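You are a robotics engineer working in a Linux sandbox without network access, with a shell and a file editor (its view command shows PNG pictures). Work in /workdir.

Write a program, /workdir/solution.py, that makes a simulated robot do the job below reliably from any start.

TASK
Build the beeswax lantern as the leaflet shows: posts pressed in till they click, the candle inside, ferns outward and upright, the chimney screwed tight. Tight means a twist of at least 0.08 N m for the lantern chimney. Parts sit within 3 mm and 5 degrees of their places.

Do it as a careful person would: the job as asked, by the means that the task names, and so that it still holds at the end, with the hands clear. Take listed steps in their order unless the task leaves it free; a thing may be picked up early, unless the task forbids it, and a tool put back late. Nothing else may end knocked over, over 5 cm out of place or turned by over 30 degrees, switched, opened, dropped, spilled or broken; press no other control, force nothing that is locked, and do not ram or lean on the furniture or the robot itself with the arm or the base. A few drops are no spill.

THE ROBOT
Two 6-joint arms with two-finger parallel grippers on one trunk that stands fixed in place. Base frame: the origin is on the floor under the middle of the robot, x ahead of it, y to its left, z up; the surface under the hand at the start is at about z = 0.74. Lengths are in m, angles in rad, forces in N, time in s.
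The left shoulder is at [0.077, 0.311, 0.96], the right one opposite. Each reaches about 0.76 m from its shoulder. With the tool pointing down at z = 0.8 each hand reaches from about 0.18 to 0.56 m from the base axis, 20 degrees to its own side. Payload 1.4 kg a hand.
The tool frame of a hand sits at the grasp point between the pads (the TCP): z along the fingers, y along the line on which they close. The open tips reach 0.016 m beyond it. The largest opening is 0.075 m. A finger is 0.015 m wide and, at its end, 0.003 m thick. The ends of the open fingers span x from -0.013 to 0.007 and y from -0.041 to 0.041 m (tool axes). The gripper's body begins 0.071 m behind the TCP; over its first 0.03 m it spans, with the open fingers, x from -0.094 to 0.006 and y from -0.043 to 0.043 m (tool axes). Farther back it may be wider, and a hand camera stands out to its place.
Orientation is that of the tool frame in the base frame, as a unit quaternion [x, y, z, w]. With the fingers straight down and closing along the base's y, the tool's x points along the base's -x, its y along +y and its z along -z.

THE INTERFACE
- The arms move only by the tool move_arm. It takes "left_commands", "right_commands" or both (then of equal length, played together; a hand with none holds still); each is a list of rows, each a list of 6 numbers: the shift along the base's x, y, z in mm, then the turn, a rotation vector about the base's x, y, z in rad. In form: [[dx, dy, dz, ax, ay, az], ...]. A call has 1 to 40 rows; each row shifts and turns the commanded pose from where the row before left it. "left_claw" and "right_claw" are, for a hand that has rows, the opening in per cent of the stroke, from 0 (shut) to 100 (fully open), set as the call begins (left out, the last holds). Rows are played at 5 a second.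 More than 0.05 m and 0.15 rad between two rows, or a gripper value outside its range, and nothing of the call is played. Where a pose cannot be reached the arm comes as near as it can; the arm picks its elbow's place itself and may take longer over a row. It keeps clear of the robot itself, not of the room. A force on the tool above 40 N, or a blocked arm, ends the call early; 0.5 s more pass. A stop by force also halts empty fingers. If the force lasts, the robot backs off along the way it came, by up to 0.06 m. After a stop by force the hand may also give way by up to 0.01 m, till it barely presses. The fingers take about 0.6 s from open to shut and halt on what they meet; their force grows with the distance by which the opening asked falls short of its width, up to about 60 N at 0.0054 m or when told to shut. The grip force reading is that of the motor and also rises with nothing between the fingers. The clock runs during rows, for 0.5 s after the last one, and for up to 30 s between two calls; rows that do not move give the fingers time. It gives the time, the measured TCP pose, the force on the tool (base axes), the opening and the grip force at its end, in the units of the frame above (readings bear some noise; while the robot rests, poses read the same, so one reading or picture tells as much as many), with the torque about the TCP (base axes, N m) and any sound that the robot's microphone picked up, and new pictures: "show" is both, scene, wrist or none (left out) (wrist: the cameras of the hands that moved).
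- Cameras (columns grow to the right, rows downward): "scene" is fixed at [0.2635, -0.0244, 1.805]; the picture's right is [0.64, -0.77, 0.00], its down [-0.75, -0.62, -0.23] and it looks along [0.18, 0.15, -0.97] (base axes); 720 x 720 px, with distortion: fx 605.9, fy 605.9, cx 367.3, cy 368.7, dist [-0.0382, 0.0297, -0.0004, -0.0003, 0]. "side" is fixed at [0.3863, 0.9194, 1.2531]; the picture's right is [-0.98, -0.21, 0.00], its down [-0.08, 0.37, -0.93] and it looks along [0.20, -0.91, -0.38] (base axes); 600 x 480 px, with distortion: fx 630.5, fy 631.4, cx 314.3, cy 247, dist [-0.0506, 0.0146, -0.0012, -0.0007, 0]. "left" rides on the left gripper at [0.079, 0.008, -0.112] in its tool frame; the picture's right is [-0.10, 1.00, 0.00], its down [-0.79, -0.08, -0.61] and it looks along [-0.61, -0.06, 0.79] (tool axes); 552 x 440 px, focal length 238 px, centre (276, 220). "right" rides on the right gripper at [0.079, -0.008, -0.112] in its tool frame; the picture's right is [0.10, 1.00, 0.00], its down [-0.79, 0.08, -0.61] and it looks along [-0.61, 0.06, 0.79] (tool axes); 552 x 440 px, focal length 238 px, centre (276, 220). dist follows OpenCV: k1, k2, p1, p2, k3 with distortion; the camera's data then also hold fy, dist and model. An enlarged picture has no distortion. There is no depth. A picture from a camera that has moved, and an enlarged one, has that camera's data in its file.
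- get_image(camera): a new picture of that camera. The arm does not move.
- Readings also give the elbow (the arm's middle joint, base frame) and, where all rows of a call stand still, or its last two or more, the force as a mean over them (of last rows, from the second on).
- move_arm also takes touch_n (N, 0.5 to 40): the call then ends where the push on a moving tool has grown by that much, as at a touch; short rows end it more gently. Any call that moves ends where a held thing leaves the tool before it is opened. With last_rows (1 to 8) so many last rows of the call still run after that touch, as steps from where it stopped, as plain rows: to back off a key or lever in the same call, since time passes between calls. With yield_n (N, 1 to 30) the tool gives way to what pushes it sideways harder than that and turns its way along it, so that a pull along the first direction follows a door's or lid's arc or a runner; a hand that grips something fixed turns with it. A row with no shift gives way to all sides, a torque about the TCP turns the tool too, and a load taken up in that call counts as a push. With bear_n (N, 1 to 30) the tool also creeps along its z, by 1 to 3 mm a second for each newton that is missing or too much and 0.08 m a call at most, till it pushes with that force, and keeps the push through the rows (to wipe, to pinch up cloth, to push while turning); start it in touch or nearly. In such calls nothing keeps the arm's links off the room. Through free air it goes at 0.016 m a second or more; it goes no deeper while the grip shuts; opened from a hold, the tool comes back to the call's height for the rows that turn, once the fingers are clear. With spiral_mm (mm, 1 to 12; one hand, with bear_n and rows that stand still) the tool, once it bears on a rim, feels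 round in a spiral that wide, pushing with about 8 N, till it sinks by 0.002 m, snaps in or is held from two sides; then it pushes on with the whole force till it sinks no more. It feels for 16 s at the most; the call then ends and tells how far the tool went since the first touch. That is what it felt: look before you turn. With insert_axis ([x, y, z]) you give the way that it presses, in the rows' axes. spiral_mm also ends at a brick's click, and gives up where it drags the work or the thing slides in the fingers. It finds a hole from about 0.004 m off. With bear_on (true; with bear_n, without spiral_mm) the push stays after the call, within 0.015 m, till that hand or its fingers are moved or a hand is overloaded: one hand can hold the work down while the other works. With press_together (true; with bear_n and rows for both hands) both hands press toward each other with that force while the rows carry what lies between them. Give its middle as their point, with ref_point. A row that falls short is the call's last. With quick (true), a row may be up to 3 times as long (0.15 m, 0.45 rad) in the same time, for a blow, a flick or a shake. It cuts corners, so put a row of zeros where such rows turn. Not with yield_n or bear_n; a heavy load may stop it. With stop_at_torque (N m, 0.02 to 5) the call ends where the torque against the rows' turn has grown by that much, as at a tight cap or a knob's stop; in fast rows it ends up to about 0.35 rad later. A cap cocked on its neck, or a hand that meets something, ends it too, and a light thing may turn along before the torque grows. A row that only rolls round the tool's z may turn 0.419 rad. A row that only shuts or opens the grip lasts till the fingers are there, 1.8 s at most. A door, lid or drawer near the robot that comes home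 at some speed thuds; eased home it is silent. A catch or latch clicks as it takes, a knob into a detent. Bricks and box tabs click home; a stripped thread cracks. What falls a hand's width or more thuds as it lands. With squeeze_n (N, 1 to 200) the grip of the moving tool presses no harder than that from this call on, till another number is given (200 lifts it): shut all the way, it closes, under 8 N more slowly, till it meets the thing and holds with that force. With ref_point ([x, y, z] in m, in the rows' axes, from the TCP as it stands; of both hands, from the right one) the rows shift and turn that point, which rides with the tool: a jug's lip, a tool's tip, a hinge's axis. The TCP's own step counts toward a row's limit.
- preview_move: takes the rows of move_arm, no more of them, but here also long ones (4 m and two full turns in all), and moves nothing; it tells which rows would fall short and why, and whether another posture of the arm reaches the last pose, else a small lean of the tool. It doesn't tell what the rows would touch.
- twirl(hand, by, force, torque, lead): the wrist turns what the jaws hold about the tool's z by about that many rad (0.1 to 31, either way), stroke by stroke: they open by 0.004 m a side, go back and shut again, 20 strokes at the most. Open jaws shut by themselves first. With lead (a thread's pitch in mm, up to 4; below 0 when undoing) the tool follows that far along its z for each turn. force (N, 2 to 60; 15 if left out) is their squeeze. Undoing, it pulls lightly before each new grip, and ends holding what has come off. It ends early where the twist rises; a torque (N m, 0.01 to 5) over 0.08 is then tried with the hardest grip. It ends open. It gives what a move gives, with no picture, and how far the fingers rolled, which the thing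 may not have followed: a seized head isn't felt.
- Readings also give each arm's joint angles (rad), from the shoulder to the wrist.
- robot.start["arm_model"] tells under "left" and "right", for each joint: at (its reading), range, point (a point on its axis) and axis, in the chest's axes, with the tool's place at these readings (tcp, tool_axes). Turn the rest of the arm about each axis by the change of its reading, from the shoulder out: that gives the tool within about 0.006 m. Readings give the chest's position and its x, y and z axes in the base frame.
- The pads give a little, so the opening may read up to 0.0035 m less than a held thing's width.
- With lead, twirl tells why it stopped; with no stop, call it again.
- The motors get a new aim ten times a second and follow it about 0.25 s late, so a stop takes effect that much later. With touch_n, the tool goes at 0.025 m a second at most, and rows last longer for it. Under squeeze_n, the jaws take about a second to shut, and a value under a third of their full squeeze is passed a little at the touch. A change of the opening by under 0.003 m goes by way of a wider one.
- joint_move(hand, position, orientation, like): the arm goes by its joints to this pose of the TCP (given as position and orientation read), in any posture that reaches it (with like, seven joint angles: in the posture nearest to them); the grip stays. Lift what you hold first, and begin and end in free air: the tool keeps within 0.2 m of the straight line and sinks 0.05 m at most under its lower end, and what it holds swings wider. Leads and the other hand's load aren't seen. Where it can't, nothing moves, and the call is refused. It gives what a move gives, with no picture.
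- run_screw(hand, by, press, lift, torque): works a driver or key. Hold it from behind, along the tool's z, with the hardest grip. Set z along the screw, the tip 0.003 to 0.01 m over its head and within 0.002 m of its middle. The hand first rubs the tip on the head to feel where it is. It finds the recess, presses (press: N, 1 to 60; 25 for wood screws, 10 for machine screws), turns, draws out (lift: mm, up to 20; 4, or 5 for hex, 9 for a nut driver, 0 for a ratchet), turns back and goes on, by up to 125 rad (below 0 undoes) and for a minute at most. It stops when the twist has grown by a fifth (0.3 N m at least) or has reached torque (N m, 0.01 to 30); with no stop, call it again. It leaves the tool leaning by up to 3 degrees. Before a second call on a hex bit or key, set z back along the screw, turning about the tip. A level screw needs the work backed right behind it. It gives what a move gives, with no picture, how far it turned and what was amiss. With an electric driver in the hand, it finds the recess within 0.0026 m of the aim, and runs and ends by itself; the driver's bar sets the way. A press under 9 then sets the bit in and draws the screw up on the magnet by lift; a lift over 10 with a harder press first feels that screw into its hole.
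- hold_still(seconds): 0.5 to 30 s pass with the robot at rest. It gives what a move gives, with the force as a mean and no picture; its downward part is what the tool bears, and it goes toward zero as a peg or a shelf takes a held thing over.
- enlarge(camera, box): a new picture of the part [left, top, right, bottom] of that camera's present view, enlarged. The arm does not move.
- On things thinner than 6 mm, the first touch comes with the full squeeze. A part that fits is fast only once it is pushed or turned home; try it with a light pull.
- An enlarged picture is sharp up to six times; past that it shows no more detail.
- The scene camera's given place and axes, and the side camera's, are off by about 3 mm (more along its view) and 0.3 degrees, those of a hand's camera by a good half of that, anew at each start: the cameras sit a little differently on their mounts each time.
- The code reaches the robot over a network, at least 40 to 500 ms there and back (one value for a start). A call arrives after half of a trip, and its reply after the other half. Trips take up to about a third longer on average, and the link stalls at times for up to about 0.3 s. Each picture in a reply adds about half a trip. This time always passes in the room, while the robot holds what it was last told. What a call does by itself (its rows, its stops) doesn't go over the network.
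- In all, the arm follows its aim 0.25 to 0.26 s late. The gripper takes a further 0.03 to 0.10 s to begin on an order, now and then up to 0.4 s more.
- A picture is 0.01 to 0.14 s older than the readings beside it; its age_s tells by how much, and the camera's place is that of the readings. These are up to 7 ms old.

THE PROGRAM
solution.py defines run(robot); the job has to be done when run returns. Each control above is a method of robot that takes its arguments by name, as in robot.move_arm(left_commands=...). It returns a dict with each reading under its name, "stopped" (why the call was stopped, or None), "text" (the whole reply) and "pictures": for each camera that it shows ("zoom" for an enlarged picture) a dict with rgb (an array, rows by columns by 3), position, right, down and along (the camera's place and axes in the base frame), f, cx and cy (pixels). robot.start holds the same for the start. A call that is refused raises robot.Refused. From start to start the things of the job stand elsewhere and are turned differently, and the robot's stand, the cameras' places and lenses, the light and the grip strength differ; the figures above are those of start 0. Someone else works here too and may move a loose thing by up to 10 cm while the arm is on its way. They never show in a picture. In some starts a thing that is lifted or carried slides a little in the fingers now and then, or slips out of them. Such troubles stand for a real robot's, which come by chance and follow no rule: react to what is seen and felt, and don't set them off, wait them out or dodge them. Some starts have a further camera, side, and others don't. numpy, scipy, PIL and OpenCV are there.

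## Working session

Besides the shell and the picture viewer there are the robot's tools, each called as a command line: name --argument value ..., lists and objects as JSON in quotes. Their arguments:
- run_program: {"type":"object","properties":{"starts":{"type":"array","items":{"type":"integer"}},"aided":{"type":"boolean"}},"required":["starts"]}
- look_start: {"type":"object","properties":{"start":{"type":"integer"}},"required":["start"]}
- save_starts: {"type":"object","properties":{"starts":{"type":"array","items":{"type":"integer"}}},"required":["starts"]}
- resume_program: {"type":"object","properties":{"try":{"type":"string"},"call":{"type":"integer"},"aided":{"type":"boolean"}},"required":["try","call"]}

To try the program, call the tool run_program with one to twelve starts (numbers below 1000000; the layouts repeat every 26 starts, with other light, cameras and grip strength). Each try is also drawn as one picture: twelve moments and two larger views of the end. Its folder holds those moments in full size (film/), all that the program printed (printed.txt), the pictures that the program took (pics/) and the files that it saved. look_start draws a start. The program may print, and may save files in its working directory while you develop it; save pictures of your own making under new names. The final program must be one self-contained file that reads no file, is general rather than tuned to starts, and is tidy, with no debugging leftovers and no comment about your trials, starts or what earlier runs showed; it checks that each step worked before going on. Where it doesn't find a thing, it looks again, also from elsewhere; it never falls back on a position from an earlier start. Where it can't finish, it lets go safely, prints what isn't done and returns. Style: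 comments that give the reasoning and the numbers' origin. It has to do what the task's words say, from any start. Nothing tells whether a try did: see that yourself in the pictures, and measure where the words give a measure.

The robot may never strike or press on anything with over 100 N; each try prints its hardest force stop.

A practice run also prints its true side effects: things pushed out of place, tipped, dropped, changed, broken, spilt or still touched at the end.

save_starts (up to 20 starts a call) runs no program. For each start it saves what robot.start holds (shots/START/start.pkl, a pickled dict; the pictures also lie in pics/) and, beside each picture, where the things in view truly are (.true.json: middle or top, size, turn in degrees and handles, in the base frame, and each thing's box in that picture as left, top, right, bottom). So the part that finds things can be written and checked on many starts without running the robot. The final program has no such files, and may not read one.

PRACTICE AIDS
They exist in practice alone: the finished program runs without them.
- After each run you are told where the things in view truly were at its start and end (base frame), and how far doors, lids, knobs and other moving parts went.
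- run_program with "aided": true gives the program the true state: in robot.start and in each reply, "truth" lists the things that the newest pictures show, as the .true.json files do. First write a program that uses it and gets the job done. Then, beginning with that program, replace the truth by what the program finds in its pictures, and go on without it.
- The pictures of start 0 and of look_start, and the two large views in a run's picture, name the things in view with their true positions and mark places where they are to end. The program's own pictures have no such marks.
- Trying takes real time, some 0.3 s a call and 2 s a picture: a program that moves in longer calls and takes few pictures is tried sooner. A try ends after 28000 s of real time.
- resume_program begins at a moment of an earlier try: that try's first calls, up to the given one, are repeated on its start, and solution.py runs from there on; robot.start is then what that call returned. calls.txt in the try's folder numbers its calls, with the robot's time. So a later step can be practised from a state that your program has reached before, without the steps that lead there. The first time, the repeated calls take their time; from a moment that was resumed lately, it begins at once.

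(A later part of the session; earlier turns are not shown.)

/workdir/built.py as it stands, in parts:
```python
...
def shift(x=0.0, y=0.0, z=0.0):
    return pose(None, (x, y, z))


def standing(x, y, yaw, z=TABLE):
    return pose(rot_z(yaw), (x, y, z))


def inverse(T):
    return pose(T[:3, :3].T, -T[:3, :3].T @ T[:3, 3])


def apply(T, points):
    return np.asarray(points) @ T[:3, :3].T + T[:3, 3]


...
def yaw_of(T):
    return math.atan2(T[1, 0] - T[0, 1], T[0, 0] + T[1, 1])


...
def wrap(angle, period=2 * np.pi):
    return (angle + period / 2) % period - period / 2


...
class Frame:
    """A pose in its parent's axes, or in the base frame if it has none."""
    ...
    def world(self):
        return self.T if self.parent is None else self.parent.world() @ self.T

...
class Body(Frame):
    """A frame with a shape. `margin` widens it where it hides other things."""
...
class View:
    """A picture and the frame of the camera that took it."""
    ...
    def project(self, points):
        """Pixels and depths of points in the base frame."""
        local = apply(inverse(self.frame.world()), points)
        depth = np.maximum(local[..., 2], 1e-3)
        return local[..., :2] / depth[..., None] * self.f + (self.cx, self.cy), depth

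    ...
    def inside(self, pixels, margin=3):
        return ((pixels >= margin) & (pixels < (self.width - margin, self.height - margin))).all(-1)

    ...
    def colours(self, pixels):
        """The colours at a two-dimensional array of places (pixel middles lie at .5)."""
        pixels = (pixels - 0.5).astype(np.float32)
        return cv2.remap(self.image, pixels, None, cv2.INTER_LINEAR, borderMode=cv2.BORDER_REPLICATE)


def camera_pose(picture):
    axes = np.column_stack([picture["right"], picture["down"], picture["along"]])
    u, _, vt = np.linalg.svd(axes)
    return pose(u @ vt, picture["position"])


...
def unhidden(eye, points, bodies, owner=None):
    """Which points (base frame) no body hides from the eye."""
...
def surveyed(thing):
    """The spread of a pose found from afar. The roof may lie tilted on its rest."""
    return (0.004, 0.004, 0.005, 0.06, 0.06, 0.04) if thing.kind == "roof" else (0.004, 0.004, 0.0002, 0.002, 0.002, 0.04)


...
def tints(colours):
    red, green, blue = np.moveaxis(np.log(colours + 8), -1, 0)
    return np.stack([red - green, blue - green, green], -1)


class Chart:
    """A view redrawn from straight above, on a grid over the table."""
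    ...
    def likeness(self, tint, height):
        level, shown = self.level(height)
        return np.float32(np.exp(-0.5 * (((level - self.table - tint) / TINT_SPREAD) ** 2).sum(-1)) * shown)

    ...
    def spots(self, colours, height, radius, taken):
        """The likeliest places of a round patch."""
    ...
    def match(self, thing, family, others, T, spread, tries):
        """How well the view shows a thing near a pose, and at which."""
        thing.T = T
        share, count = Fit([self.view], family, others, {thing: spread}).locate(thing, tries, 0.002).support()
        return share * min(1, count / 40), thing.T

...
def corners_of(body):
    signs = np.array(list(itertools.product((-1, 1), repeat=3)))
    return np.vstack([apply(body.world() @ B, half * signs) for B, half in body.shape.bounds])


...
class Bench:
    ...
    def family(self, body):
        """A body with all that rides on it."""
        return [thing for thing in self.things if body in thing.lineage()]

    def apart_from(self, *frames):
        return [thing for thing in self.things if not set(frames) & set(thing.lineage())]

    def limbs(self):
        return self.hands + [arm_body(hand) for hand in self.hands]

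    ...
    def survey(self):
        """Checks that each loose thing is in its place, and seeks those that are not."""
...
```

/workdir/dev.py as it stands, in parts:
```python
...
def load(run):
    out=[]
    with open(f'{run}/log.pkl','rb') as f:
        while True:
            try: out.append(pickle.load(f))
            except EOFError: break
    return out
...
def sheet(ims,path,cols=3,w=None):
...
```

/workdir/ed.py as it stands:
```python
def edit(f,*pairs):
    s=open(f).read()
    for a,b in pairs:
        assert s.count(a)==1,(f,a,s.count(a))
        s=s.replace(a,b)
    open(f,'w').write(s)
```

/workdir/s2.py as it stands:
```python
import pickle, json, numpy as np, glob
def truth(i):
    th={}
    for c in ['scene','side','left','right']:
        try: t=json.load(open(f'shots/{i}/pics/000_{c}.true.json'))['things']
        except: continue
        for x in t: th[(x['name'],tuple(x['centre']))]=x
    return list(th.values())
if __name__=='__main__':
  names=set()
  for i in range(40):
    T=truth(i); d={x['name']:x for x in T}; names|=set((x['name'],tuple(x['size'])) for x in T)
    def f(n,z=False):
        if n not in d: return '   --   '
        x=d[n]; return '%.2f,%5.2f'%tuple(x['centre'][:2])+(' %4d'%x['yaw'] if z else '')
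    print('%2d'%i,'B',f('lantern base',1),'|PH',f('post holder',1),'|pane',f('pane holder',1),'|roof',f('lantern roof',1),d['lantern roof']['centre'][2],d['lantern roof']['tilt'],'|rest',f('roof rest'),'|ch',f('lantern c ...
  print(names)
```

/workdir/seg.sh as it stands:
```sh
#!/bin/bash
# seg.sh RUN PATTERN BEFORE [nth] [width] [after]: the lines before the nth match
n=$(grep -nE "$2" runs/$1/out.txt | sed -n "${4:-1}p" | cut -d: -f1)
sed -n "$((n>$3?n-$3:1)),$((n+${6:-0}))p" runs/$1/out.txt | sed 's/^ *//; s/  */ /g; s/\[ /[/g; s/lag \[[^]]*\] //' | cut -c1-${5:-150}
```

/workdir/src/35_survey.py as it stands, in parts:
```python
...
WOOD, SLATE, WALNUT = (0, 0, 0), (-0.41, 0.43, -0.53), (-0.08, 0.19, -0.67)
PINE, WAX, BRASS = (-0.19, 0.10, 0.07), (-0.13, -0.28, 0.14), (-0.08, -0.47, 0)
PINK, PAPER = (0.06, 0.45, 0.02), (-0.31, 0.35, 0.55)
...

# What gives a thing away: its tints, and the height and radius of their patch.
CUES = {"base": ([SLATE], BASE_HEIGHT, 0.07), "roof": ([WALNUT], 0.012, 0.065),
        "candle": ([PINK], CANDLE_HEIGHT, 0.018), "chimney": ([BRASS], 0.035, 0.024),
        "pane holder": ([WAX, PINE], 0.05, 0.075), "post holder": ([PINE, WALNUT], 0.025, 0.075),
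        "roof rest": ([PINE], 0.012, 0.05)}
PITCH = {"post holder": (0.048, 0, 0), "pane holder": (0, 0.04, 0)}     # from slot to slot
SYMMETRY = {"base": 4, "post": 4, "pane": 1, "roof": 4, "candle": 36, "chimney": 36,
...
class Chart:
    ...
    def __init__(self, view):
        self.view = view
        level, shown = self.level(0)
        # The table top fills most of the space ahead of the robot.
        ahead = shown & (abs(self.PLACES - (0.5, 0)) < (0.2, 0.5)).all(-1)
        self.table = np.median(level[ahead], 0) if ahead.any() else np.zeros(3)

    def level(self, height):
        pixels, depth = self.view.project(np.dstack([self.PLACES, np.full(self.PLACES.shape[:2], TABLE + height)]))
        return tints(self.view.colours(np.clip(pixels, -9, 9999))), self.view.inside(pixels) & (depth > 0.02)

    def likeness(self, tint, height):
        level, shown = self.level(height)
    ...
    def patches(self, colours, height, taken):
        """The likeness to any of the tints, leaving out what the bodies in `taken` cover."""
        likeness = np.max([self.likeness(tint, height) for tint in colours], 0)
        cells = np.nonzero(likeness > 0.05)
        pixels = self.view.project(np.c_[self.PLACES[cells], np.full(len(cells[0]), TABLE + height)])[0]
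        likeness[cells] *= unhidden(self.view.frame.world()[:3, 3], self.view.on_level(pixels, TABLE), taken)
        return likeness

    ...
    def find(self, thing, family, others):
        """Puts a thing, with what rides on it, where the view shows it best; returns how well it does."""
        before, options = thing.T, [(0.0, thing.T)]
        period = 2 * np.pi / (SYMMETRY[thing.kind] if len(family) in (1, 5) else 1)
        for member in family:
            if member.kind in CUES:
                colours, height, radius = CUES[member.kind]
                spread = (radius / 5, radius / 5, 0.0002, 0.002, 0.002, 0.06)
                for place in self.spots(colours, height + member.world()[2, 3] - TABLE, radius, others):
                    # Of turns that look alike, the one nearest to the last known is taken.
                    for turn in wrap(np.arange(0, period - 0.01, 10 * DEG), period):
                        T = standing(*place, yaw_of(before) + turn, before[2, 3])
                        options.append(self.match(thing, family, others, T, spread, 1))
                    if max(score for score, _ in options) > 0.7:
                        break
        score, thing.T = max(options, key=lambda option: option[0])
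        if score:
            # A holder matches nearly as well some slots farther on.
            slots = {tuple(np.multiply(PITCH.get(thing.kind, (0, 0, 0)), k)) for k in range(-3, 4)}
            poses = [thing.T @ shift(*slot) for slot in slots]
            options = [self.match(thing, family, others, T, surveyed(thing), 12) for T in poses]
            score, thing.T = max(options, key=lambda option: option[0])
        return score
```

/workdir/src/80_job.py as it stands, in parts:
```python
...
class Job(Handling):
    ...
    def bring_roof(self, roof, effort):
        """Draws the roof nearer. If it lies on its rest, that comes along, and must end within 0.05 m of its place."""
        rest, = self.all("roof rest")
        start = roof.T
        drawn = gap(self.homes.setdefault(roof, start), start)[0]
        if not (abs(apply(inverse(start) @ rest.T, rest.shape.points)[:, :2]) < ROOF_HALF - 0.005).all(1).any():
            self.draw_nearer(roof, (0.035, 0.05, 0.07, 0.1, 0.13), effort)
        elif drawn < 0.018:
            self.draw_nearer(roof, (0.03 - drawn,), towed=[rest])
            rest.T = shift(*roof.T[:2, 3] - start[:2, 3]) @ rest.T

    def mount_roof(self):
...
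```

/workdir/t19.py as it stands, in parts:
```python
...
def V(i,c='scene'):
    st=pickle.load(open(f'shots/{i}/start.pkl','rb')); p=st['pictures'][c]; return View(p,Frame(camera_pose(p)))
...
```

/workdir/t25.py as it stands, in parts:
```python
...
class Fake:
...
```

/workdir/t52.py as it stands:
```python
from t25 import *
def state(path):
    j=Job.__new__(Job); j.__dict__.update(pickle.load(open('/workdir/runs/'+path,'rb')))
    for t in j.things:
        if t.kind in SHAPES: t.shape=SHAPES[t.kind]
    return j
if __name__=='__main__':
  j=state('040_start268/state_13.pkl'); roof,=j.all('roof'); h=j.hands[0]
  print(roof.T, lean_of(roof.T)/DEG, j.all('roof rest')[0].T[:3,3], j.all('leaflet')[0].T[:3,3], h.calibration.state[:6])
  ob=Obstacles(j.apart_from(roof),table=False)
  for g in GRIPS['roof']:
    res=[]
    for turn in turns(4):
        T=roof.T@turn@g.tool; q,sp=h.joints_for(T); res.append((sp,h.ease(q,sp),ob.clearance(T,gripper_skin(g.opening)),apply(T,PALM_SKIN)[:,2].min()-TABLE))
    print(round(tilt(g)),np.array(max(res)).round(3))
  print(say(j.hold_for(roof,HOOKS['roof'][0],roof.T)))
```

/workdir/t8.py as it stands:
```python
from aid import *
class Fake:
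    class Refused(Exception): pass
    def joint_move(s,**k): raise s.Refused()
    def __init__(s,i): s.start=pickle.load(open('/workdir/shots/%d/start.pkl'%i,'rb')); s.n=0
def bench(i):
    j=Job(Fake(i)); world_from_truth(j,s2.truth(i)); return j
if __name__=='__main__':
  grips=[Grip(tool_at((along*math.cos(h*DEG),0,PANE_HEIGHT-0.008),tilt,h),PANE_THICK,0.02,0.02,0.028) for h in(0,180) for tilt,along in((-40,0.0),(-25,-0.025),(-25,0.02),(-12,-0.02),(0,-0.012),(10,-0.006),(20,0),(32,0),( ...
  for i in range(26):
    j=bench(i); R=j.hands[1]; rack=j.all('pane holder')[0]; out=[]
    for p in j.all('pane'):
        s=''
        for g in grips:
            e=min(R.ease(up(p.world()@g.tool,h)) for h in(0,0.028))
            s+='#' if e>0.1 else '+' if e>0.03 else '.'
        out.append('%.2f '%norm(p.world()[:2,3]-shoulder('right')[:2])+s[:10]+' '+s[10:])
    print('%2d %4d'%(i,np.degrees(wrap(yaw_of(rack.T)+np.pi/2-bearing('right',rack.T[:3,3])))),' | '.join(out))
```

View /workdir/v/a.png

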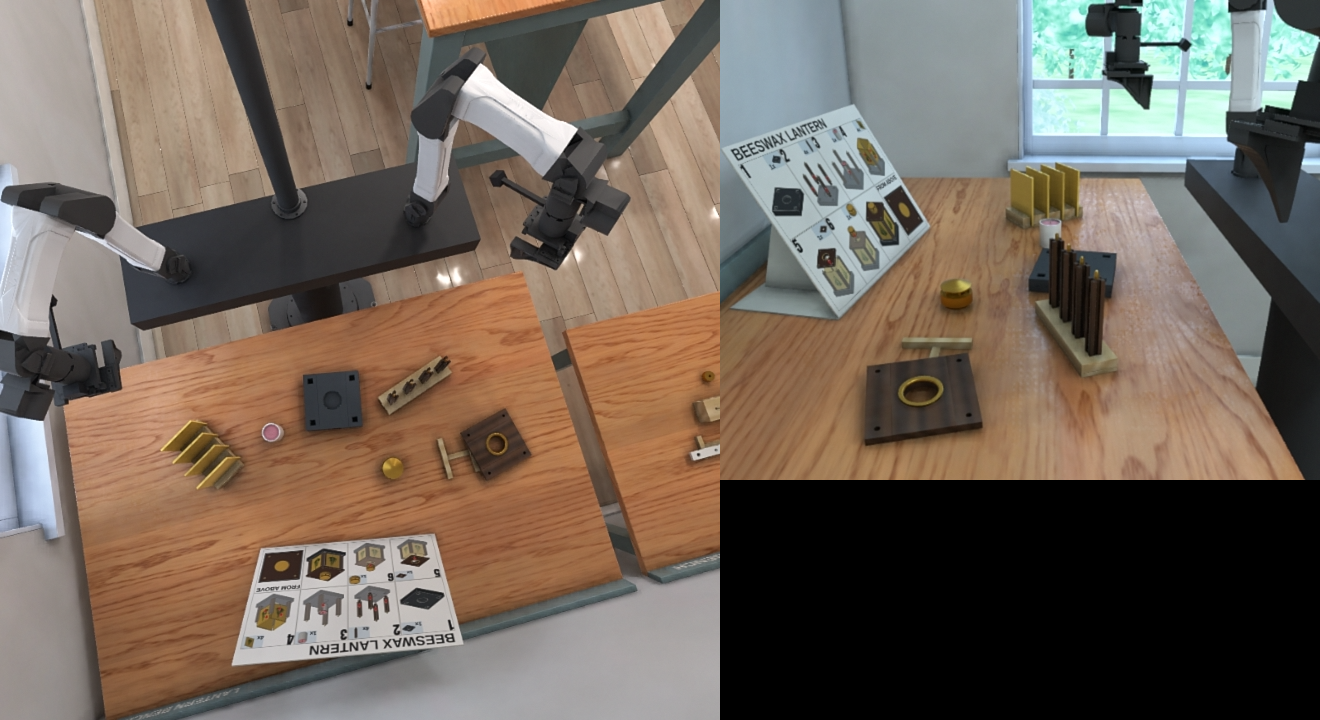

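```bash
cd /workdir && grep -n "def getpic" -A12 lib.py; cat t19.py | head -30; cat > t58.py <<'E'
from t52 import *
import json
j=state('042_start412/state_1.pkl')
def P(f):
    d=json.load(open(f[:-4]+'.json')); d['rgb']=np.array(Image.open(f).convert('RGB')); return d
from PIL import Image
p=P('runs/042_start412/pics/006_scene.png'); print({k:v for k,v in p.items() if k!='rgb'})
E
python3 t58.py
```

```text
32:def getpic(p):
33-    p=dict(p); p['rgb']=cv2.imread(p['file'])[:,:,::-1].copy(); return p
34-NAMES={'lantern base':'base','lantern post':'post','beeswax pane':'pane','lantern roof':'roof','votive candle':'candle','lantern chimney':'chimney','post holder':'post holder','pane holder':'pane holder'}
35-def truth_poses(T):
36-    return [(NAMES[x['name']],standing(x['centre'][0],x['centre'][1],x['yaw']*DEG,x['foot_top_z'][0])) for x in T if x['name'] in NAMES]
from lib import *
import s2
def V(i,c='scene'):
    st=pickle.load(open(f'shots/{i}/start.pkl','rb')); p=st['pictures'][c]; return View(p,Frame(camera_pose(p)))
if __name__=='__main__':
  ims=[]
  X,Y=np.meshgrid(np.arange(0.98,0.12,-0.004),np.arange(0.66,-0.66,-0.004),indexing='ij')
  for i in range(40):
    v=V(i); px,_=v.project(np.stack([X,Y,X*0+0.75],-1)); im=v.colours(px)*v.inside(px)[...,None]
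    im=im[:,:,::-1].astype(np.uint8).copy(); cv2.putText(im,str(i),(5,20),0,0.7,(0,0,255),2)
    ims.append(im)
  print(np.array([V(i).frame.T[:3,3] for i in range(40)]).round(2).T, [round(V(i).f) for i in range(40)])
  sheet(ims[:30],'v/a.jpg',5)
{'position': [0.5843, 0.0375, 1.8984], 'right': [0.2444, 0.9697, 0.0], 'down': [0.955, -0.2407, -0.1736], 'along': [-0.1683, 0.0424, -0.9848], 'f': 460.5, 'cx': 367.3, 'cy': 368.7, 'fy': 460.5, 'dist': [-0.0382, 0.0297, -0.0004, -0.0003, 0], 'model': 'radial', 'age_s': 0.063}
```

```bash
cd /workdir && cat > t58.py <<'E'
from t52 import *
import json
from PIL import Image
def P(f):
    d=json.load(open(f[:-4]+'.json')); d['rgb']=np.array(Image.open(f).convert('RGB')); return d
def VW(f): p=P(f); return View(p,Frame(camera_pose(p)))
if __name__=='__main__':
  j=state('042_start412/state_1.pkl')
  v=VW('runs/042_start412/pics/006_scene.png'); c=Chart(v); print(c.table)
  rack,=j.all('pane holder'); others=j.apart_from(rack)+j.limbs()
  print(c.spots(*CUES['pane holder'],others), c.spots([WAX],.05,.075,others), c.spots(*CUES['pane holder'],[]))
  T=standing(.499,-.343,(-58+90)*DEG); print(c.match(rack,j.family(rack),others,T,surveyed(rack),12))
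  T=standing(.499,-.343,(-58)*DEG); print(c.match(rack,j.family(rack),others,T,surveyed(rack),12))
  for pane in j.all('pane'):
    pts=apply(pane.world(),[(x,0,z) for x in(-.02,0,.02) for z in (.07,.09)]); print((tints(v.colours(v.project(pts)[0][None]))[0]-c.table).mean(0).round(2))
  ims=[np.uint8(np.dstack([c.likeness(t,.05)]*3)*255) for t in (WAX,PINE,BRASS)]
  sheet(ims,'v/a.jpg',3)
E
python3 t58.py
```

```text
[ 0.3539 -0.3513  4.7369]
[array([0.344, 0.596]), array([0.196, 0.448]), array([0.204, 0.228]), array([0.42 , 0.592])] [array([ 0.5  , -0.348]), array([ 0.556, -0.296])] [array([0.344, 0.596]), array([0.196, 0.448]), array([0.204, 0.228]), array([0.464, 0.184])]
(np.float64(0.27363081534464917), array([[ 0.8426, -0.5386,  0.0003,  0.498 ],
       [ 0.5386,  0.8426, -0.0003, -0.3426],
       [-0.0001,  0.0004,  1.    ,  0.74  ],
       [ 0.    ,  0.    ,  0.    ,  1.    ]]))
(np.float64(0.8143865131401085), array([[ 0.5269,  0.8499, -0.    ,  0.5001],
       [-0.8499,  0.5269,  0.0001, -0.3429],
       [ 0.0001, -0.    ,  1.    ,  0.74  ],
       [ 0.    ,  0.    ,  0.    ,  1.    ]]))
[-0.08 -0.49 -0.14]
[-0.09 -0.45 -0.14]
[-0.09 -0.4  -0.08]
[-0.11 -0.28  0.13]
```

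View /workdir/v/a.jpg

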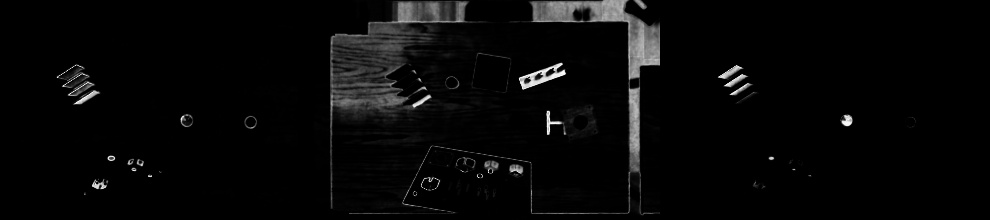

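```bash
cd /workdir && python3 - <<'E'
import glob,re,collections
S=collections.defaultdict(list)
for f in sorted(glob.glob('runs/0[34][0-9]_*/out.txt')):
    if int(f[5:8])<34: continue
    for l in open(f):
        m=re.match(r'\s*(FIND|MATCH) ([a-z ]+) ([0-9.]+) (.*)',l)
        if m: S[m[1],m[2]].append((float(m[3]),f[5:-8],m[4]))
for k,v in sorted(S.items()):
    v.sort(); print(k,len(v),'median',v[len(v)//2][0],[(a,b[:3]+b[9:]) for a,b,c in v if a<(.62 if k[0]=='FIND' else .6) and '412' not in b][:14] if k[1]!='roof rest' else '')
E
ls runs/*/pics/*scene.png | sed 's#/pics.*##' | sort | uniq -c | wc -l; ls shots | wc -l; ls t2[0-4].py t1*.py | xargs grep -l "survey\|\.find(" ; cat t22.py | head -40
```

```text
('FIND', 'base') 83 median 0.91 []
('FIND', 'candle') 78 median 0.82 []
('FIND', 'chimney') 92 median 0.64 [(0.42, '03540'), (0.45, '037295'), (0.47, '036248'), (0.47, '036251'), (0.49, '03540'), (0.49, '038295'), (0.49, '042403'), (0.5, '03540'), (0.5, '039306'), (0.5, '042403'), (0.51, '034230'), (0.53, '042403'), (0.53, '042450'), (0.54, '034214')]
('FIND', 'pane holder') 91 median 0.8 [(0.47, '03529'), (0.48, '03529'), (0.56, '036253'), (0.6, '03529')]
('FIND', 'post holder') 89 median 0.69 [(0.16, '036254'), (0.28, '039332'), (0.28, '040384'), (0.3, '037332'), (0.3, '037332'), (0.3, '038332'), (0.32, '038332'), (0.36, '039332'), (0.4, '036254'), (0.49, '040267'), (0.51, '039117'), (0.51, '041242'), (0.53, '034233'), (0.54, '03538')]
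('FIND', 'roof') 78 median 0.83 []
('FIND', 'roof rest') 146 median 0.62 
('MATCH', 'base') 128 median 0.9 [(0.1, '042424'), (0.15, '040384'), (0.21, '040273'), (0.21, '042403'), (0.22, '034212'), (0.22, '040384')]
('MATCH', 'candle') 82 median 0.81 [(0.03, '03549')]
('MATCH', 'chimney') 126 median 0.65 [(0.01, '036236'), (0.03, '038332'), (0.03, '038358'), (0.05, '036254'), (0.07, '038306'), (0.47, '039306'), (0.49, '03540'), (0.5, '03540'), (0.5, '042403'), (0.52, '042403'), (0.54, '03529'), (0.54, '040273'), (0.54, '041209'), (0.54, '042450')]
('MATCH', 'pane holder') 133 median 0.81 [(0.44, '036253'), (0.46, '03529'), (0.47, '03529')]
('MATCH', 'post') 264 median 0.26 [(0.06, '03533'), (0.07, '03533'), (0.07, '03533'), (0.08, '03533'), (0.08, '03533'), (0.08, '03533'), (0.09, '03533'), (0.09, '03533'), (0.09, '03533'), (0.09, '03533'), (0.09, '03533'), (0.1, '03533'), (0.1, '03533'), (0.1, '03533')]
('MATCH', 'post holder') 128 median 0.8 [(0.29, '040267'), (0.34, '034233'), (0.51, '041242'), (0.57, '038306'), (0.57, '038306'), (0.57, '038306'), (0.57, '039306'), (0.58, '038306'), (0.58, '038306')]
('MATCH', 'roof') 107 median 0.83 [(0.23, '041268')]
('MATCH', 'roof rest') 96 median 0.85 
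16
60
t22.py
from t19 import *
from t8 import bench,Fake
import sys
def fresh():
    th=[Body(n,standing(0,0,-np.pi/2,TABLE+(0.006 if n=='roof' else 0))) for n in('base','roof','candle','pane holder','chimney','post holder','roof rest')]
    for k in range(4):
        th.append(Body('post',shift((k-1.5)*0.048,0,0.008),th[5])); th.append(Body('pane',shift(0,(k-1.5)*0.04,0.006),th[3]))
    return th
ims=[]
for i in map(int,sys.argv[1:]):
    t0=time.time(); v=V(i); j=Bench(Fake(i)); d={x['name']:x for x in s2.truth(i%26)+s2.truth(i)}; c=Chart(v); th=fresh()
    known=j.screens(); L=c.leaflet(); out='%2d e%.2f '%(i,c.front_edge())
    if L is None: out+='NO LEAF '
    else: known.append(Body('leaflet',L))
    im=v.image[:,:,::-1].astype(np.uint8).copy()
    for t in th[:7]:
        fam=[b for b in th if t in b.lineage()]; s=c.find(t,fam,known)
        n={v_:k for k,v_ in NAMES.items()}.get(t.kind,t.kind)
        if n in d:
            e=norm(t.T[:2,3]-d[n]['centre'][:2])*1000; a=abs(wrap(yaw_of(t.T)-d[n]['yaw']*DEG,2*np.pi/SYMMETRY[t.kind]))/DEG
            out+='|%s %.2f %s%.0f %.0f'%(t.kind[:2],s,'**' if e>20 or(a>5 and SYMMETRY[t.kind]<9) else '',e,a if SYMMETRY[t.kind]<9 else 0)
        else: out+='|%s %.2f ?'%(t.kind[:2],s)
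        if s>0.4: known+=fam
    if '**' in out or 'NO' in out: print(out,'%.0fs'%(time.time()-t0),flush=True)
    if L is not None:
        s=Shape(); s.rectangle((0,0.33),(-.21,.21),0,0.005)
        for p in v.project(apply(L@pose(rot_y(-54*DEG)),s.points))[0]: cv2.circle(im,tuple(p.astype(int)),2,(0,0,255),-1)
    ims.append(im)
sheet(ims[:12],'v/b%s.jpg'%sys.argv[1],4,w=360)
```

```bash
cd /workdir && ./seg.sh 042_start398 "TROUBLE" 8 1 200 3; echo ------; ./seg.sh 042_start450 "TROUBLE" 22 1 200 30 | grep -v "> travel\|= True"; 
```

```text
#674 l [482.7 443.7 784.1] F [0.2 -0.2 -1.3] w 0.0506 49.6 
= (left,.)
> insert(left,.,0.003,(0.0006,0.0006,0.0012,0.012,0.012,0.05),0.028) #674
> travel(left,[316 -41 942]) #674
#675 l [314.6 -40.3 939.1] F [2.2 -2.3 -0.3] w 0.0506 47.6 
> vantage(right,[320 -46 889],.,.,.,0.75) #676
> travel(right,[159 -87 983]) #676
#679 r claw 0.075 [140.9 -62.8 1076.1] F [0.3 0.7 0.6] w 0.075 0.0 ["right hand out of reach, approached as far as the arm can: row 26 (row 26: the arm would meet the robot's body; short by 0.011 m an
!! TROUBLE the right hand was stopped on its way
> travel(right,[275 -206 983]) #679
#681 r claw 0.075 [275.1 -206.8 983.6] F [1. -1.1 1.1] w 0.075 0.0 
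= True
------
#638 l claw 0.000 [705.2 303.5 811. ] F [-0.7 0. 1.2] w 0.0001 36.0 
> look(left,roof) #639
fit 194 locate roof 0.94/333 | hand [-0.0, -0.4, -0.6, -0.9, 0.1, -0.2] roof [0.9, 1.0, -0.1, -0.7, 1.0, -0.9]
#642 l [726.3 299.2 778.8] F [4.7 -0.1 -2. ] w 0.0001 35.9 
> look(left,roof) #642
fit 195 locate roof 0.92/301 | hand [-0.5, -1.3, -1.4, -0.7, 0.1, 0.1] roof [1.9, 3.6, 0.1, -0.5, 0.3, 1.1]
steer False 6 [-0.3 -5. 0.8 11.9 -4.6 -3.6]
#651 l [730.8 297.6 763. ] F [-2.7 -0.4 0.8] w 0.0001 35.7 
steer True 1 [-0.1 0. -0.4 -0.5 -3.8 -0.7]
#653 l [729.5 296.9 763.5] F [2.9 0.5 1.5] w 0.0001 35.6 
#654 l [698.8 300.9 769.3] F [-2.4 0.4 2. ] w 0.0001 35.4 
> let_go(left,grip(tilt 0)) #654
#655 l [697.3 300.5 767.9] F [4.6 -0.4 -0.2] w 0.0001 35.9 
#656 l claw 0.000 [697.3 300.6 767.9] F [1.7 0.5 0.5] w 0.0001 35.8 
#657 l [695.5 300.9 781.6] F [0.9 0.4 -2.3] w 0.0001 35.5 
> withdraw(left) #657
#658 l [695.3 300.9 798.2] F [0.6 -0.4 -0.3] w 0.0001 35.9 
> look(left,roof) #658
fit 196 locate roof 0.38/322 | hand [-0.1, -2.3, 1.7, 1.5, -0.9, -1.4] roof [-1.1, 4.6, 0.7, 0.2, 1.6, -14.6]
fit 197 locate roof 0.38/322 | hand [-0.1, -2.4, 1.8, 3.9, -1.4, -2.0] roof [-3.6, 4.2, 0.7, 3.5, -0.2, -18.0]
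fit 198 locate roof 0.38/322 | hand [-0.1, -2.4, 1.8, 3.9, -1.4, -2.0] roof [-3.6, 4.2, 0.7, 3.5, -0.2, -18.0]
!! TROUBLE the roof is not where it was
!! TROUBLE the roof is not where it was
!! TROUBLE the roof is not where it was
!! TROUBLE the roof is not where it was
!! TROUBLE the roof is not where it was
> withdraw(left) #660
#661 l [694.6 300.9 804.6] F [2.1 -0.1 -1. ] w 0.0001 35.6 
> withdraw(right) #661
> survey() #661
#662 l [252.1 460.6 1020.9] F [1.4 1.1 1.5] w 0.0001 35.8 
MATCH base 0.78 [311 -51 740] -90
MATCH roof 0.83 [699 294 751] -59
MATCH chimney 0.54 [486 446 740] -90
MATCH pane holder 0.93 [394 -316 739] -72
MATCH post holder 0.89 [463 223 740] -119
MATCH roof rest 0.78 [651 276 740] -55
FIND chimney 0.53 [487 445 740] -90
> mount_roof() #664
> inspect(left,roof) #664
> face(left,roof,0.0) #664
> vantage(left,[699 293 757],.,roof,.,0.0) #664
#665 l claw 0.075 [607.8 292.9 853.3] F [0.5 -0.7 0.3] w 0.075 0.0 
> look(left,roof) #666
fit 199 locate roof 0.88/436 | roof [0.6, 1.4, -0.5, -7.8, -7.3, -6.8]
> mount(roof,.,0.01,(0.0008,0.0008,0.0012,0.015,0.015,0.01),(3,6)) #668
> fetch(roof,.,.,0.038) #668
> take(left,roof,grip(tilt 45)) #668
```

save_starts --starts '[60,61,62,63,64,65,66,67,68,69,70,71,72,73,74,75,76,77,78,79]'

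```text
shots/60: start.pkl, pics/000_scene.true.json, pics/000_right.true.json, pics/000_left.true.json, pics/000_side.true.json
shots/61: start.pkl, pics/000_scene.true.json, pics/000_right.true.json, pics/000_left.true.json, pics/000_side.true.json
shots/62: start.pkl, pics/000_scene.true.json, pics/000_right.true.json, pics/000_left.true.json, pics/000_side.true.json
shots/63: start.pkl, pics/000_scene.true.json, pics/000_right.true.json, pics/000_left.true.json, pics/000_side.true.json
shots/64: start.pkl, pics/000_scene.true.json, pics/000_right.true.json, pics/000_left.true.json, pics/000_side.true.json
shots/65: start.pkl, pics/000_scene.true.json, pics/000_right.true.json, pics/000_left.true.json, pics/000_side.true.json
shots/66: start.pkl, pics/000_scene.true.json, pics/000_right.true.json, pics/000_left.true.json, pics/000_side.true.json
shots/67: start.pkl, pics/000_scene.true.json, pics/000_right.true.json, pics/000_left.true.json, pics/000_side.true.json
shots/68: start.pkl, pics/000_scene.true.json, pics/000_right.true.json, pics/000_left.true.json, pics/000_side.true.json
shots/69: start.pkl, pics/000_scene.true.json, pics/000_right.true.json, pics/000_left.true.json, pics/000_side.true.json
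shots/70: start.pkl, pics/000_scene.true.json, pics/000_right.true.json, pics/000_left.true.json, pics/000_side.true.json
shots/71: start.pkl, pics/000_scene.true.json, pics/000_right.true.json, pics/000_left.true.json, pics/000_side.true.json
shots/72: start.pkl, pics/000_scene.true.json, pics/000_right.true.json, pics/000_left.true.json, pics/000_side.true.json
shots/73: start.pkl, pics/000_scene.true.json, pics/000_right.true.json, pics/000_left.true.json, pics/000_side.true.json
shots/74: start.pkl, pics/000_scene.true.json, pics/000_right.true.json, pics/000_left.true.json, pics/000_side.true.json
shots/75: start.pkl, pics/000_scene.true.json, pics/000_right.true.json, pics/000_left.true.json, pics/000_side.true.json
shots/76: start.pkl, pics/000_scene.true.json, pics/000_right.true.json, pics/000_left.true.json, pics/000_side.true.json
shots/77: start.pkl, pics/000_scene.true.json, pics/000_right.true.json, pics/000_left.true.json, pics/000_side.true.json
shots/78: start.pkl, pics/000_scene.true.json, pics/000_right.true.json, pics/000_left.true.json, pics/000_side.true.json
shots/79: start.pkl, pics/000_scene.true.json, pics/000_right.true.json, pics/000_left.true.json, pics/000_side.true.json
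```

```bash
cd /workdir && sed -n '/^class Frame/,/^class View/p' src/*.py | grep -n -A22 "^class Body"; cat s2.py | head -30; cat src/30_vision.py | sed -n 1,326p | grep -n "def \|^class"
```

```text
19:class Body(Frame):
20-    """A frame with a shape. `margin` widens it where it hides other things."""
21-    margin = 0.0005
22-    doubt = None        # the spread of its pose, till it has been seen from close by
23-    slot = seat = None  # the place in a holder that it was taken from, and the one that it is to go to
24-
25-    def __init__(self, kind, T, parent=None, shape=None):
26-        super().__init__(T, parent)
27-        self.kind, self.shape = kind, shape or SHAPES[kind]
28-
29-
30-BORDER = 121     # px round a picture's edge maps, so that a search may slide past them
31-
32-
33-class View:
import pickle, json, numpy as np, glob
def truth(i):
    th={}
    for c in ['scene','side','left','right']:
        try: t=json.load(open(f'shots/{i}/pics/000_{c}.true.json'))['things']
        except: continue
        for x in t: th[(x['name'],tuple(x['centre']))]=x
    return list(th.values())
if __name__=='__main__':
  names=set()
  for i in range(40):
    T=truth(i); d={x['name']:x for x in T}; names|=set((x['name'],tuple(x['size'])) for x in T)
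    def f(n,z=False):
        if n not in d: return '   --   '
        x=d[n]; return '%.2f,%5.2f'%tuple(x['centre'][:2])+(' %4d'%x['yaw'] if z else '')
    print('%2d'%i,'B',f('lantern base',1),'|PH',f('post holder',1),'|pane',f('pane holder',1),'|roof',f('lantern roof',1),d['lantern roof']['centre'][2],d['lantern roof']['tilt'],'|rest',f('roof rest'),'|ch',f('lantern chimney'),'|ca',f('votive candle'))
  print(names)
4:class Frame:
7:    def __init__(self, T, parent=None):
10:    def world(self):
13:    def lineage(self):
16:    def attach(self, parent):
22:class Body(Frame):
28:    def __init__(self, kind, T, parent=None, shape=None):
36:class View:
39:    def __init__(self, picture, frame):
51:    def project(self, points):
57:    def on_level(self, pixels, z):
65:    def inside(self, pixels, margin=3):
68:    def edge_maps(self, scale):
83:    def colours(self, pixels):
89:def camera_pose(picture):
95:def zoom(robot, camera, pixels, size, least):
105:def unhidden(eye, points, bodies, owner=None):
118:class Edges:
121:    def __init__(self, view, body, screens):
135:    def place(self):
143:    def search(self, reach):
167:    def misses(self):
170:    def close(self):
173:    def slopes(self, frames):
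189:def direction_bins(normals):
193:class Fit:
201:    def __init__(self, views, bodies, screens, free):
211:    def visible(self, views, bodies):
215:    def refine(self, reaches=(0.004, 0.0025, 0.0015, 0.001, 0.0007)):
241:    def change(self, frame):
244:    def doubt(self, frame):
248:    def undo(self):
252:    def support(self, bodies=None, level=False):
262:    def seek(self, frame, bodies, tries, grain):
308:    def locate(self, frame, tries=30, grain=0.001):
```

```bash
cd /workdir && cat > t59.py <<'E'
"""survey on saved starts, scene view (or CAM) only"""
from t25 import *
CAM=os.environ.get('CAM','scene').split(',')
SC={}
f0=Chart.find
def fi(s,t,*a): r=f0(s,t,*a); SC[t.kind]=r; return r
Chart.find=fi
for i in map(int,sys.argv[1:]):
    t0=time.time(); j=Job(Fake(i)); d={}
    for k in range(i%26,200,26):
        for x in s2.truth(k): d[NAMES.get(x['name'],x['name'])]=x
    ps=[j.robot.start['pictures'][c] for c in CAM if c in j.robot.start['pictures']]
    j.overviews=lambda:(View(p,Frame(camera_pose(p))) for p in ps)
    try: j.survey()
    except Trouble: pass
    o=''
    for t in j.things:
        if t.kind in CUES and t.kind in d:
            x=d[t.kind]; e=norm(t.T[:2,3]-x['centre'][:2])*1000; a=abs(wrap(yaw_of(t.T)-x['yaw']*DEG,2*np.pi/SYMMETRY[t.kind]))/DEG
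            b=Body(t.kind,standing(*x['centre'][:2],x['yaw']*DEG)); vis=unhidden(np.array(ps[0]['position']),apply(b.T,b.shape.points),j.limbs()).mean()
            if not t.T[:2,3].any():
                if t.kind!='roof rest' or 1: o+=' | miss %s %.2f vis %.1f'%(t.kind,SC[t.kind],vis)
            elif e>15 or a>5 and SYMMETRY[t.kind]<9: o+=' | WRONG %s %.2f %.0fmm %.0fdeg vis %.1f'%(t.kind,SC[t.kind],e,a,vis)
    print(i,'%.0fs'%(time.time()-t0),'' if j.all('leaflet') else 'NOLEAF',o,flush=True)
E
export OMP_NUM_THREADS=1 OPENBLAS_NUM_THREADS=1; (python3 t59.py $(seq 0 39) > v/o1.txt 2>&1 &); timeout 570 python3 t59.py $(seq 40 79) > v/o2.txt 2>&1; sleep 5; cat v/o1.txt v/o2.txt | grep -c s; cat v/o1.txt v/o2.txt | grep "|\|NOL"
```

```text
80
0 18s   | WRONG pane holder 0.94 82mm 0deg vis 0.4
2 13s   | miss roof rest 0.38 vis 1.0
3 12s   | miss roof 0.34 vis 0.2 | miss roof rest 0.36 vis 0.5
5 7s   | miss roof rest 0.24 vis 0.1
7 13s   | miss pane holder 0.30 vis 1.0 | miss roof rest 0.37 vis 1.0
9 7s   | WRONG chimney 0.43 738mm 2deg vis 0.1
10 13s   | miss roof rest 0.35 vis 1.0
13 13s   | miss roof rest 0.29 vis 1.0
17 13s   | miss roof rest 0.42 vis 1.0
19 14s   | miss pane holder 0.36 vis 1.0
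21 15s   | miss roof rest 0.36 vis 1.0
27 12s   | WRONG candle 0.87 15mm 5deg vis 1.0 | WRONG post holder 0.88 44mm 0deg vis 0.7
28 19s   | miss roof rest 0.32 vis 1.0
31 13s   | miss roof rest 0.57 vis 0.4
32 11s   | miss candle 0.00 vis 0.0
34 13s   | WRONG pane holder 0.48 257mm 73deg vis 0.2
36 17s   | miss roof rest 0.34 vis 1.0
37 16s   | WRONG chimney 0.47 605mm 0deg vis 0.1 | miss roof rest 0.44 vis 1.0
39 12s   | miss roof 0.39 vis 1.0 | WRONG post holder 0.54 1mm 6deg vis 0.9 | miss roof rest 0.30 vis 1.0
41 19s   | miss roof rest 0.46 vis 1.0
47 13s   | miss chimney 0.00 vis 0.0 | miss roof rest 0.38 vis 1.0
48 15s   | miss roof rest 0.50 vis 1.0
54 21s   | miss roof rest 0.30 vis 1.0
57 9s   | WRONG base 0.81 17mm 1deg vis 0.9 | WRONG roof 0.89 16mm 0deg vis 1.0 | WRONG candle 0.80 18mm 2deg vis 1.0 | WRONG pane holder 0.83 18mm 0deg vis 1.0
61 8s   | WRONG chimney 0.49 693mm 2deg vis 0.4 | WRONG pane holder 0.91 42mm 0deg vis 0.6 | miss roof rest 0.26 vis 0.0
62 9s   | miss roof rest 0.51 vis 1.0
63 21s   | miss pane holder 0.37 vis 1.0
65 17s   | miss roof rest 0.34 vis 1.0
66 15s   | miss roof rest 0.44 vis 1.0
73 12s   | miss roof rest 0.45 vis 1.0
74 11s   | miss roof rest 0.38 vis 1.0
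76 13s   | miss roof rest 0.38 vis 1.0
```

```bash
cd /workdir && python3 - <<'E'
import ed
ed.edit('src/35_survey.py',
('''# What gives a thing away: its tints, and the height and radius of their patch.
CUES = {"base": ([SLATE], BASE_HEIGHT, 0.07), "roof": ([WALNUT], 0.012, 0.065),
        "candle": ([PINK], CANDLE_HEIGHT, 0.018), "chimney": ([BRASS], 0.035, 0.024),
        "pane holder": ([WAX, PINE], 0.05, 0.075), "post holder": ([PINE, WALNUT], 0.025, 0.075),
        "roof rest": ([PINE], 0.012, 0.05)}
''','''# What gives a thing away: sets of tints, and the height and radius of their patch. Wax in the shade looks like brass.
CUES = {"base": ([[SLATE]], BASE_HEIGHT, 0.07), "roof": ([[WALNUT]], 0.012, 0.065),
        "candle": ([[PINK]], CANDLE_HEIGHT, 0.018), "pane holder": ([[WAX, BRASS], [WAX, PINE]], 0.05, 0.075),
        "chimney": ([[BRASS], [WAX]], 0.035, 0.024), "post holder": ([[PINE, WALNUT], [WALNUT]], 0.025, 0.075),
        "roof rest": ([[PINE]], 0.012, 0.05)}
'''),
('''        self.table = np.median(level[ahead], 0) if ahead.any() else np.zeros(3)
''','''        self.table = np.median(level[ahead], 0) if ahead.any() else np.zeros(3)
        # The floor round the table has much the tint of pine, so what is outside the largest wooden patch counts little.
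        wooden = np.uint8(cv2.blur(self.likeness(WOOD, 0), (5, 5)) > 0.3)
        self.on_table = np.full(wooden.shape, 0.25, np.float32)
        for outline in sorted(cv2.findContours(wooden, cv2.RETR_EXTERNAL, cv2.CHAIN_APPROX_SIMPLE)[0], key=cv2.contourArea)[-1:]:
            cv2.fillConvexPoly(self.on_table, cv2.convexHull(outline), 1)
'''),
('''        likeness = np.max([self.likeness(tint, height) for tint in colours], 0)
''','''        likeness = np.max([self.likeness(tint, height) for tint in colours], 0) * self.on_table
'''),
('''                colours, height, radius = CUES[member.kind]
                spread = (radius / 5, radius / 5, 0.0002, 0.002, 0.002, 0.06)
                for place in self.spots(colours, height + member.world()[2, 3] - TABLE, radius, others):
''','''                sets, height, radius = CUES[member.kind]
                height, spread = height + member.world()[2, 3] - TABLE, (radius / 5, radius / 5, 0.0002, 0.002, 0.002, 0.06)
                for place in (place for colours in sets for place in self.spots(colours, height, radius, others)):
'''))
ed.edit('src/80_job.py',
('''        rest, = self.all("roof rest")
        start = roof.T
        drawn = gap(self.homes.setdefault(roof, start), start)[0]
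        if not (abs(apply(inverse(start) @ rest.T, rest.shape.points)[:, :2]) < ROOF_HALF - 0.005).all(1).any():
''','''        drawn = gap(self.homes.setdefault(roof, roof.T), roof.T)[0]
        if corners_of(roof)[:, 2].max() < TABLE + RING_TOP + 0.008:
'''),
('''towed=[rest])
            rest.T = shift(*roof.T[:2, 3] - start[:2, 3]) @ rest.T
''','''towed=self.all("roof rest"))
            self.survey()
'''))
E
cat > t60.py <<'E'
from t19 import *
ims=[]
for i in range(0,80,2):
    v=V(i); c=Chart(v); px,_=v.project(np.dstack([c.PLACES,np.full(c.PLACES.shape[:2],TABLE)])); im=v.colours(px)*v.inside(px)[...,None]
    im[c.on_table<1]*=(0.4,0.4,1.); im=im[:,:,::-1].astype(np.uint8).copy(); cv2.putText(im,str(i),(5,20),0,0.7,(0,0,255),2); ims.append(cv2.resize(im,None,fx=.8,fy=.8))
sheet(ims,'v/a.jpg',5)
E
python3 t60.py
```

```text
(no output)
```

View /workdir/v/a.jpg

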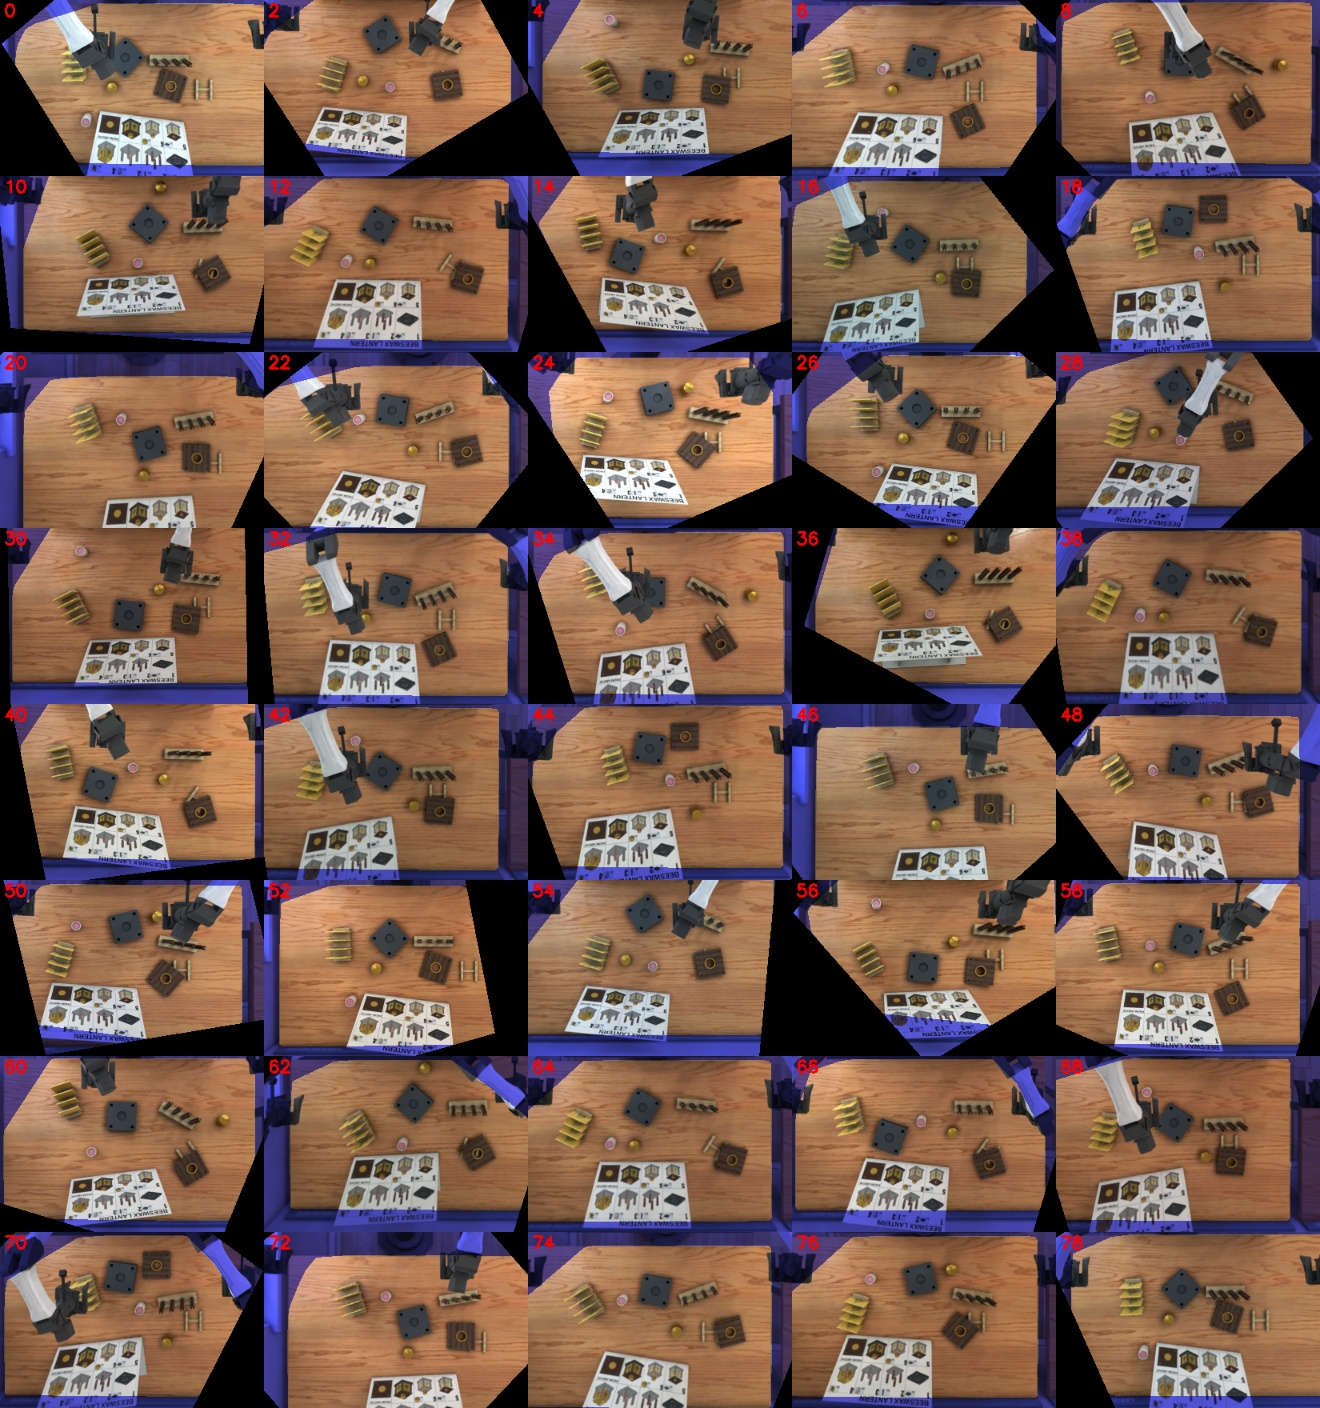

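```bash
cd /workdir && export OMP_NUM_THREADS=1 OPENBLAS_NUM_THREADS=1; (python3 t59.py $(seq 0 39) > v/o1.txt 2>&1 &); timeout 570 python3 t59.py $(seq 40 79) > v/o2.txt 2>&1; sleep 5; cat v/o1.txt v/o2.txt | grep -c s; cat v/o1.txt v/o2.txt | sed 's/| miss roof rest [0-9.]* vis [0-9.]*//' | grep "|\|NOL"; cat v/o1.txt v/o2.txt | grep "miss roof rest" | awk '{printf "%s(%d) ",$1,$1%26}'
```

```text
73
0 17s   | WRONG pane holder 0.94 82mm 0deg vis 0.4
3 16s   | miss roof 0.34 vis 0.2 
9 9s   | miss chimney 0.00 vis 0.1
27 12s   | WRONG candle 0.87 15mm 5deg vis 1.0 | WRONG post holder 0.88 44mm 0deg vis 0.7
31 20s   | WRONG post holder 0.64 83mm 54deg vis 0.8 
32 16s   | miss candle 0.00 vis 0.0
43 18s   | WRONG post holder 0.46 37mm 21deg vis 1.0
47 17s   | miss chimney 0.00 vis 0.0 | WRONG roof rest 0.71 27mm 1deg vis 1.0
51 25s   | WRONG post holder 0.56 633mm 7deg vis 1.0
56 18s   | WRONG post holder 0.48 97mm 85deg vis 1.0
57 7s   | WRONG base 0.81 17mm 1deg vis 0.9 | WRONG roof 0.89 16mm 0deg vis 1.0 | WRONG candle 0.80 18mm 2deg vis 1.0 | WRONG pane holder 0.83 18mm 0deg vis 1.0
59 21s   | WRONG post holder 0.46 89mm 89deg vis 1.0
61 8s   | WRONG pane holder 0.91 42mm 0deg vis 0.6 | WRONG chimney 0.58 747mm 2deg vis 0.4 
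2(2) 3(3) 5(5) 7(7) 10(10) 28(2) 31(5) 36(10) 41(15) 54(2) 61(9) 62(10) 
```

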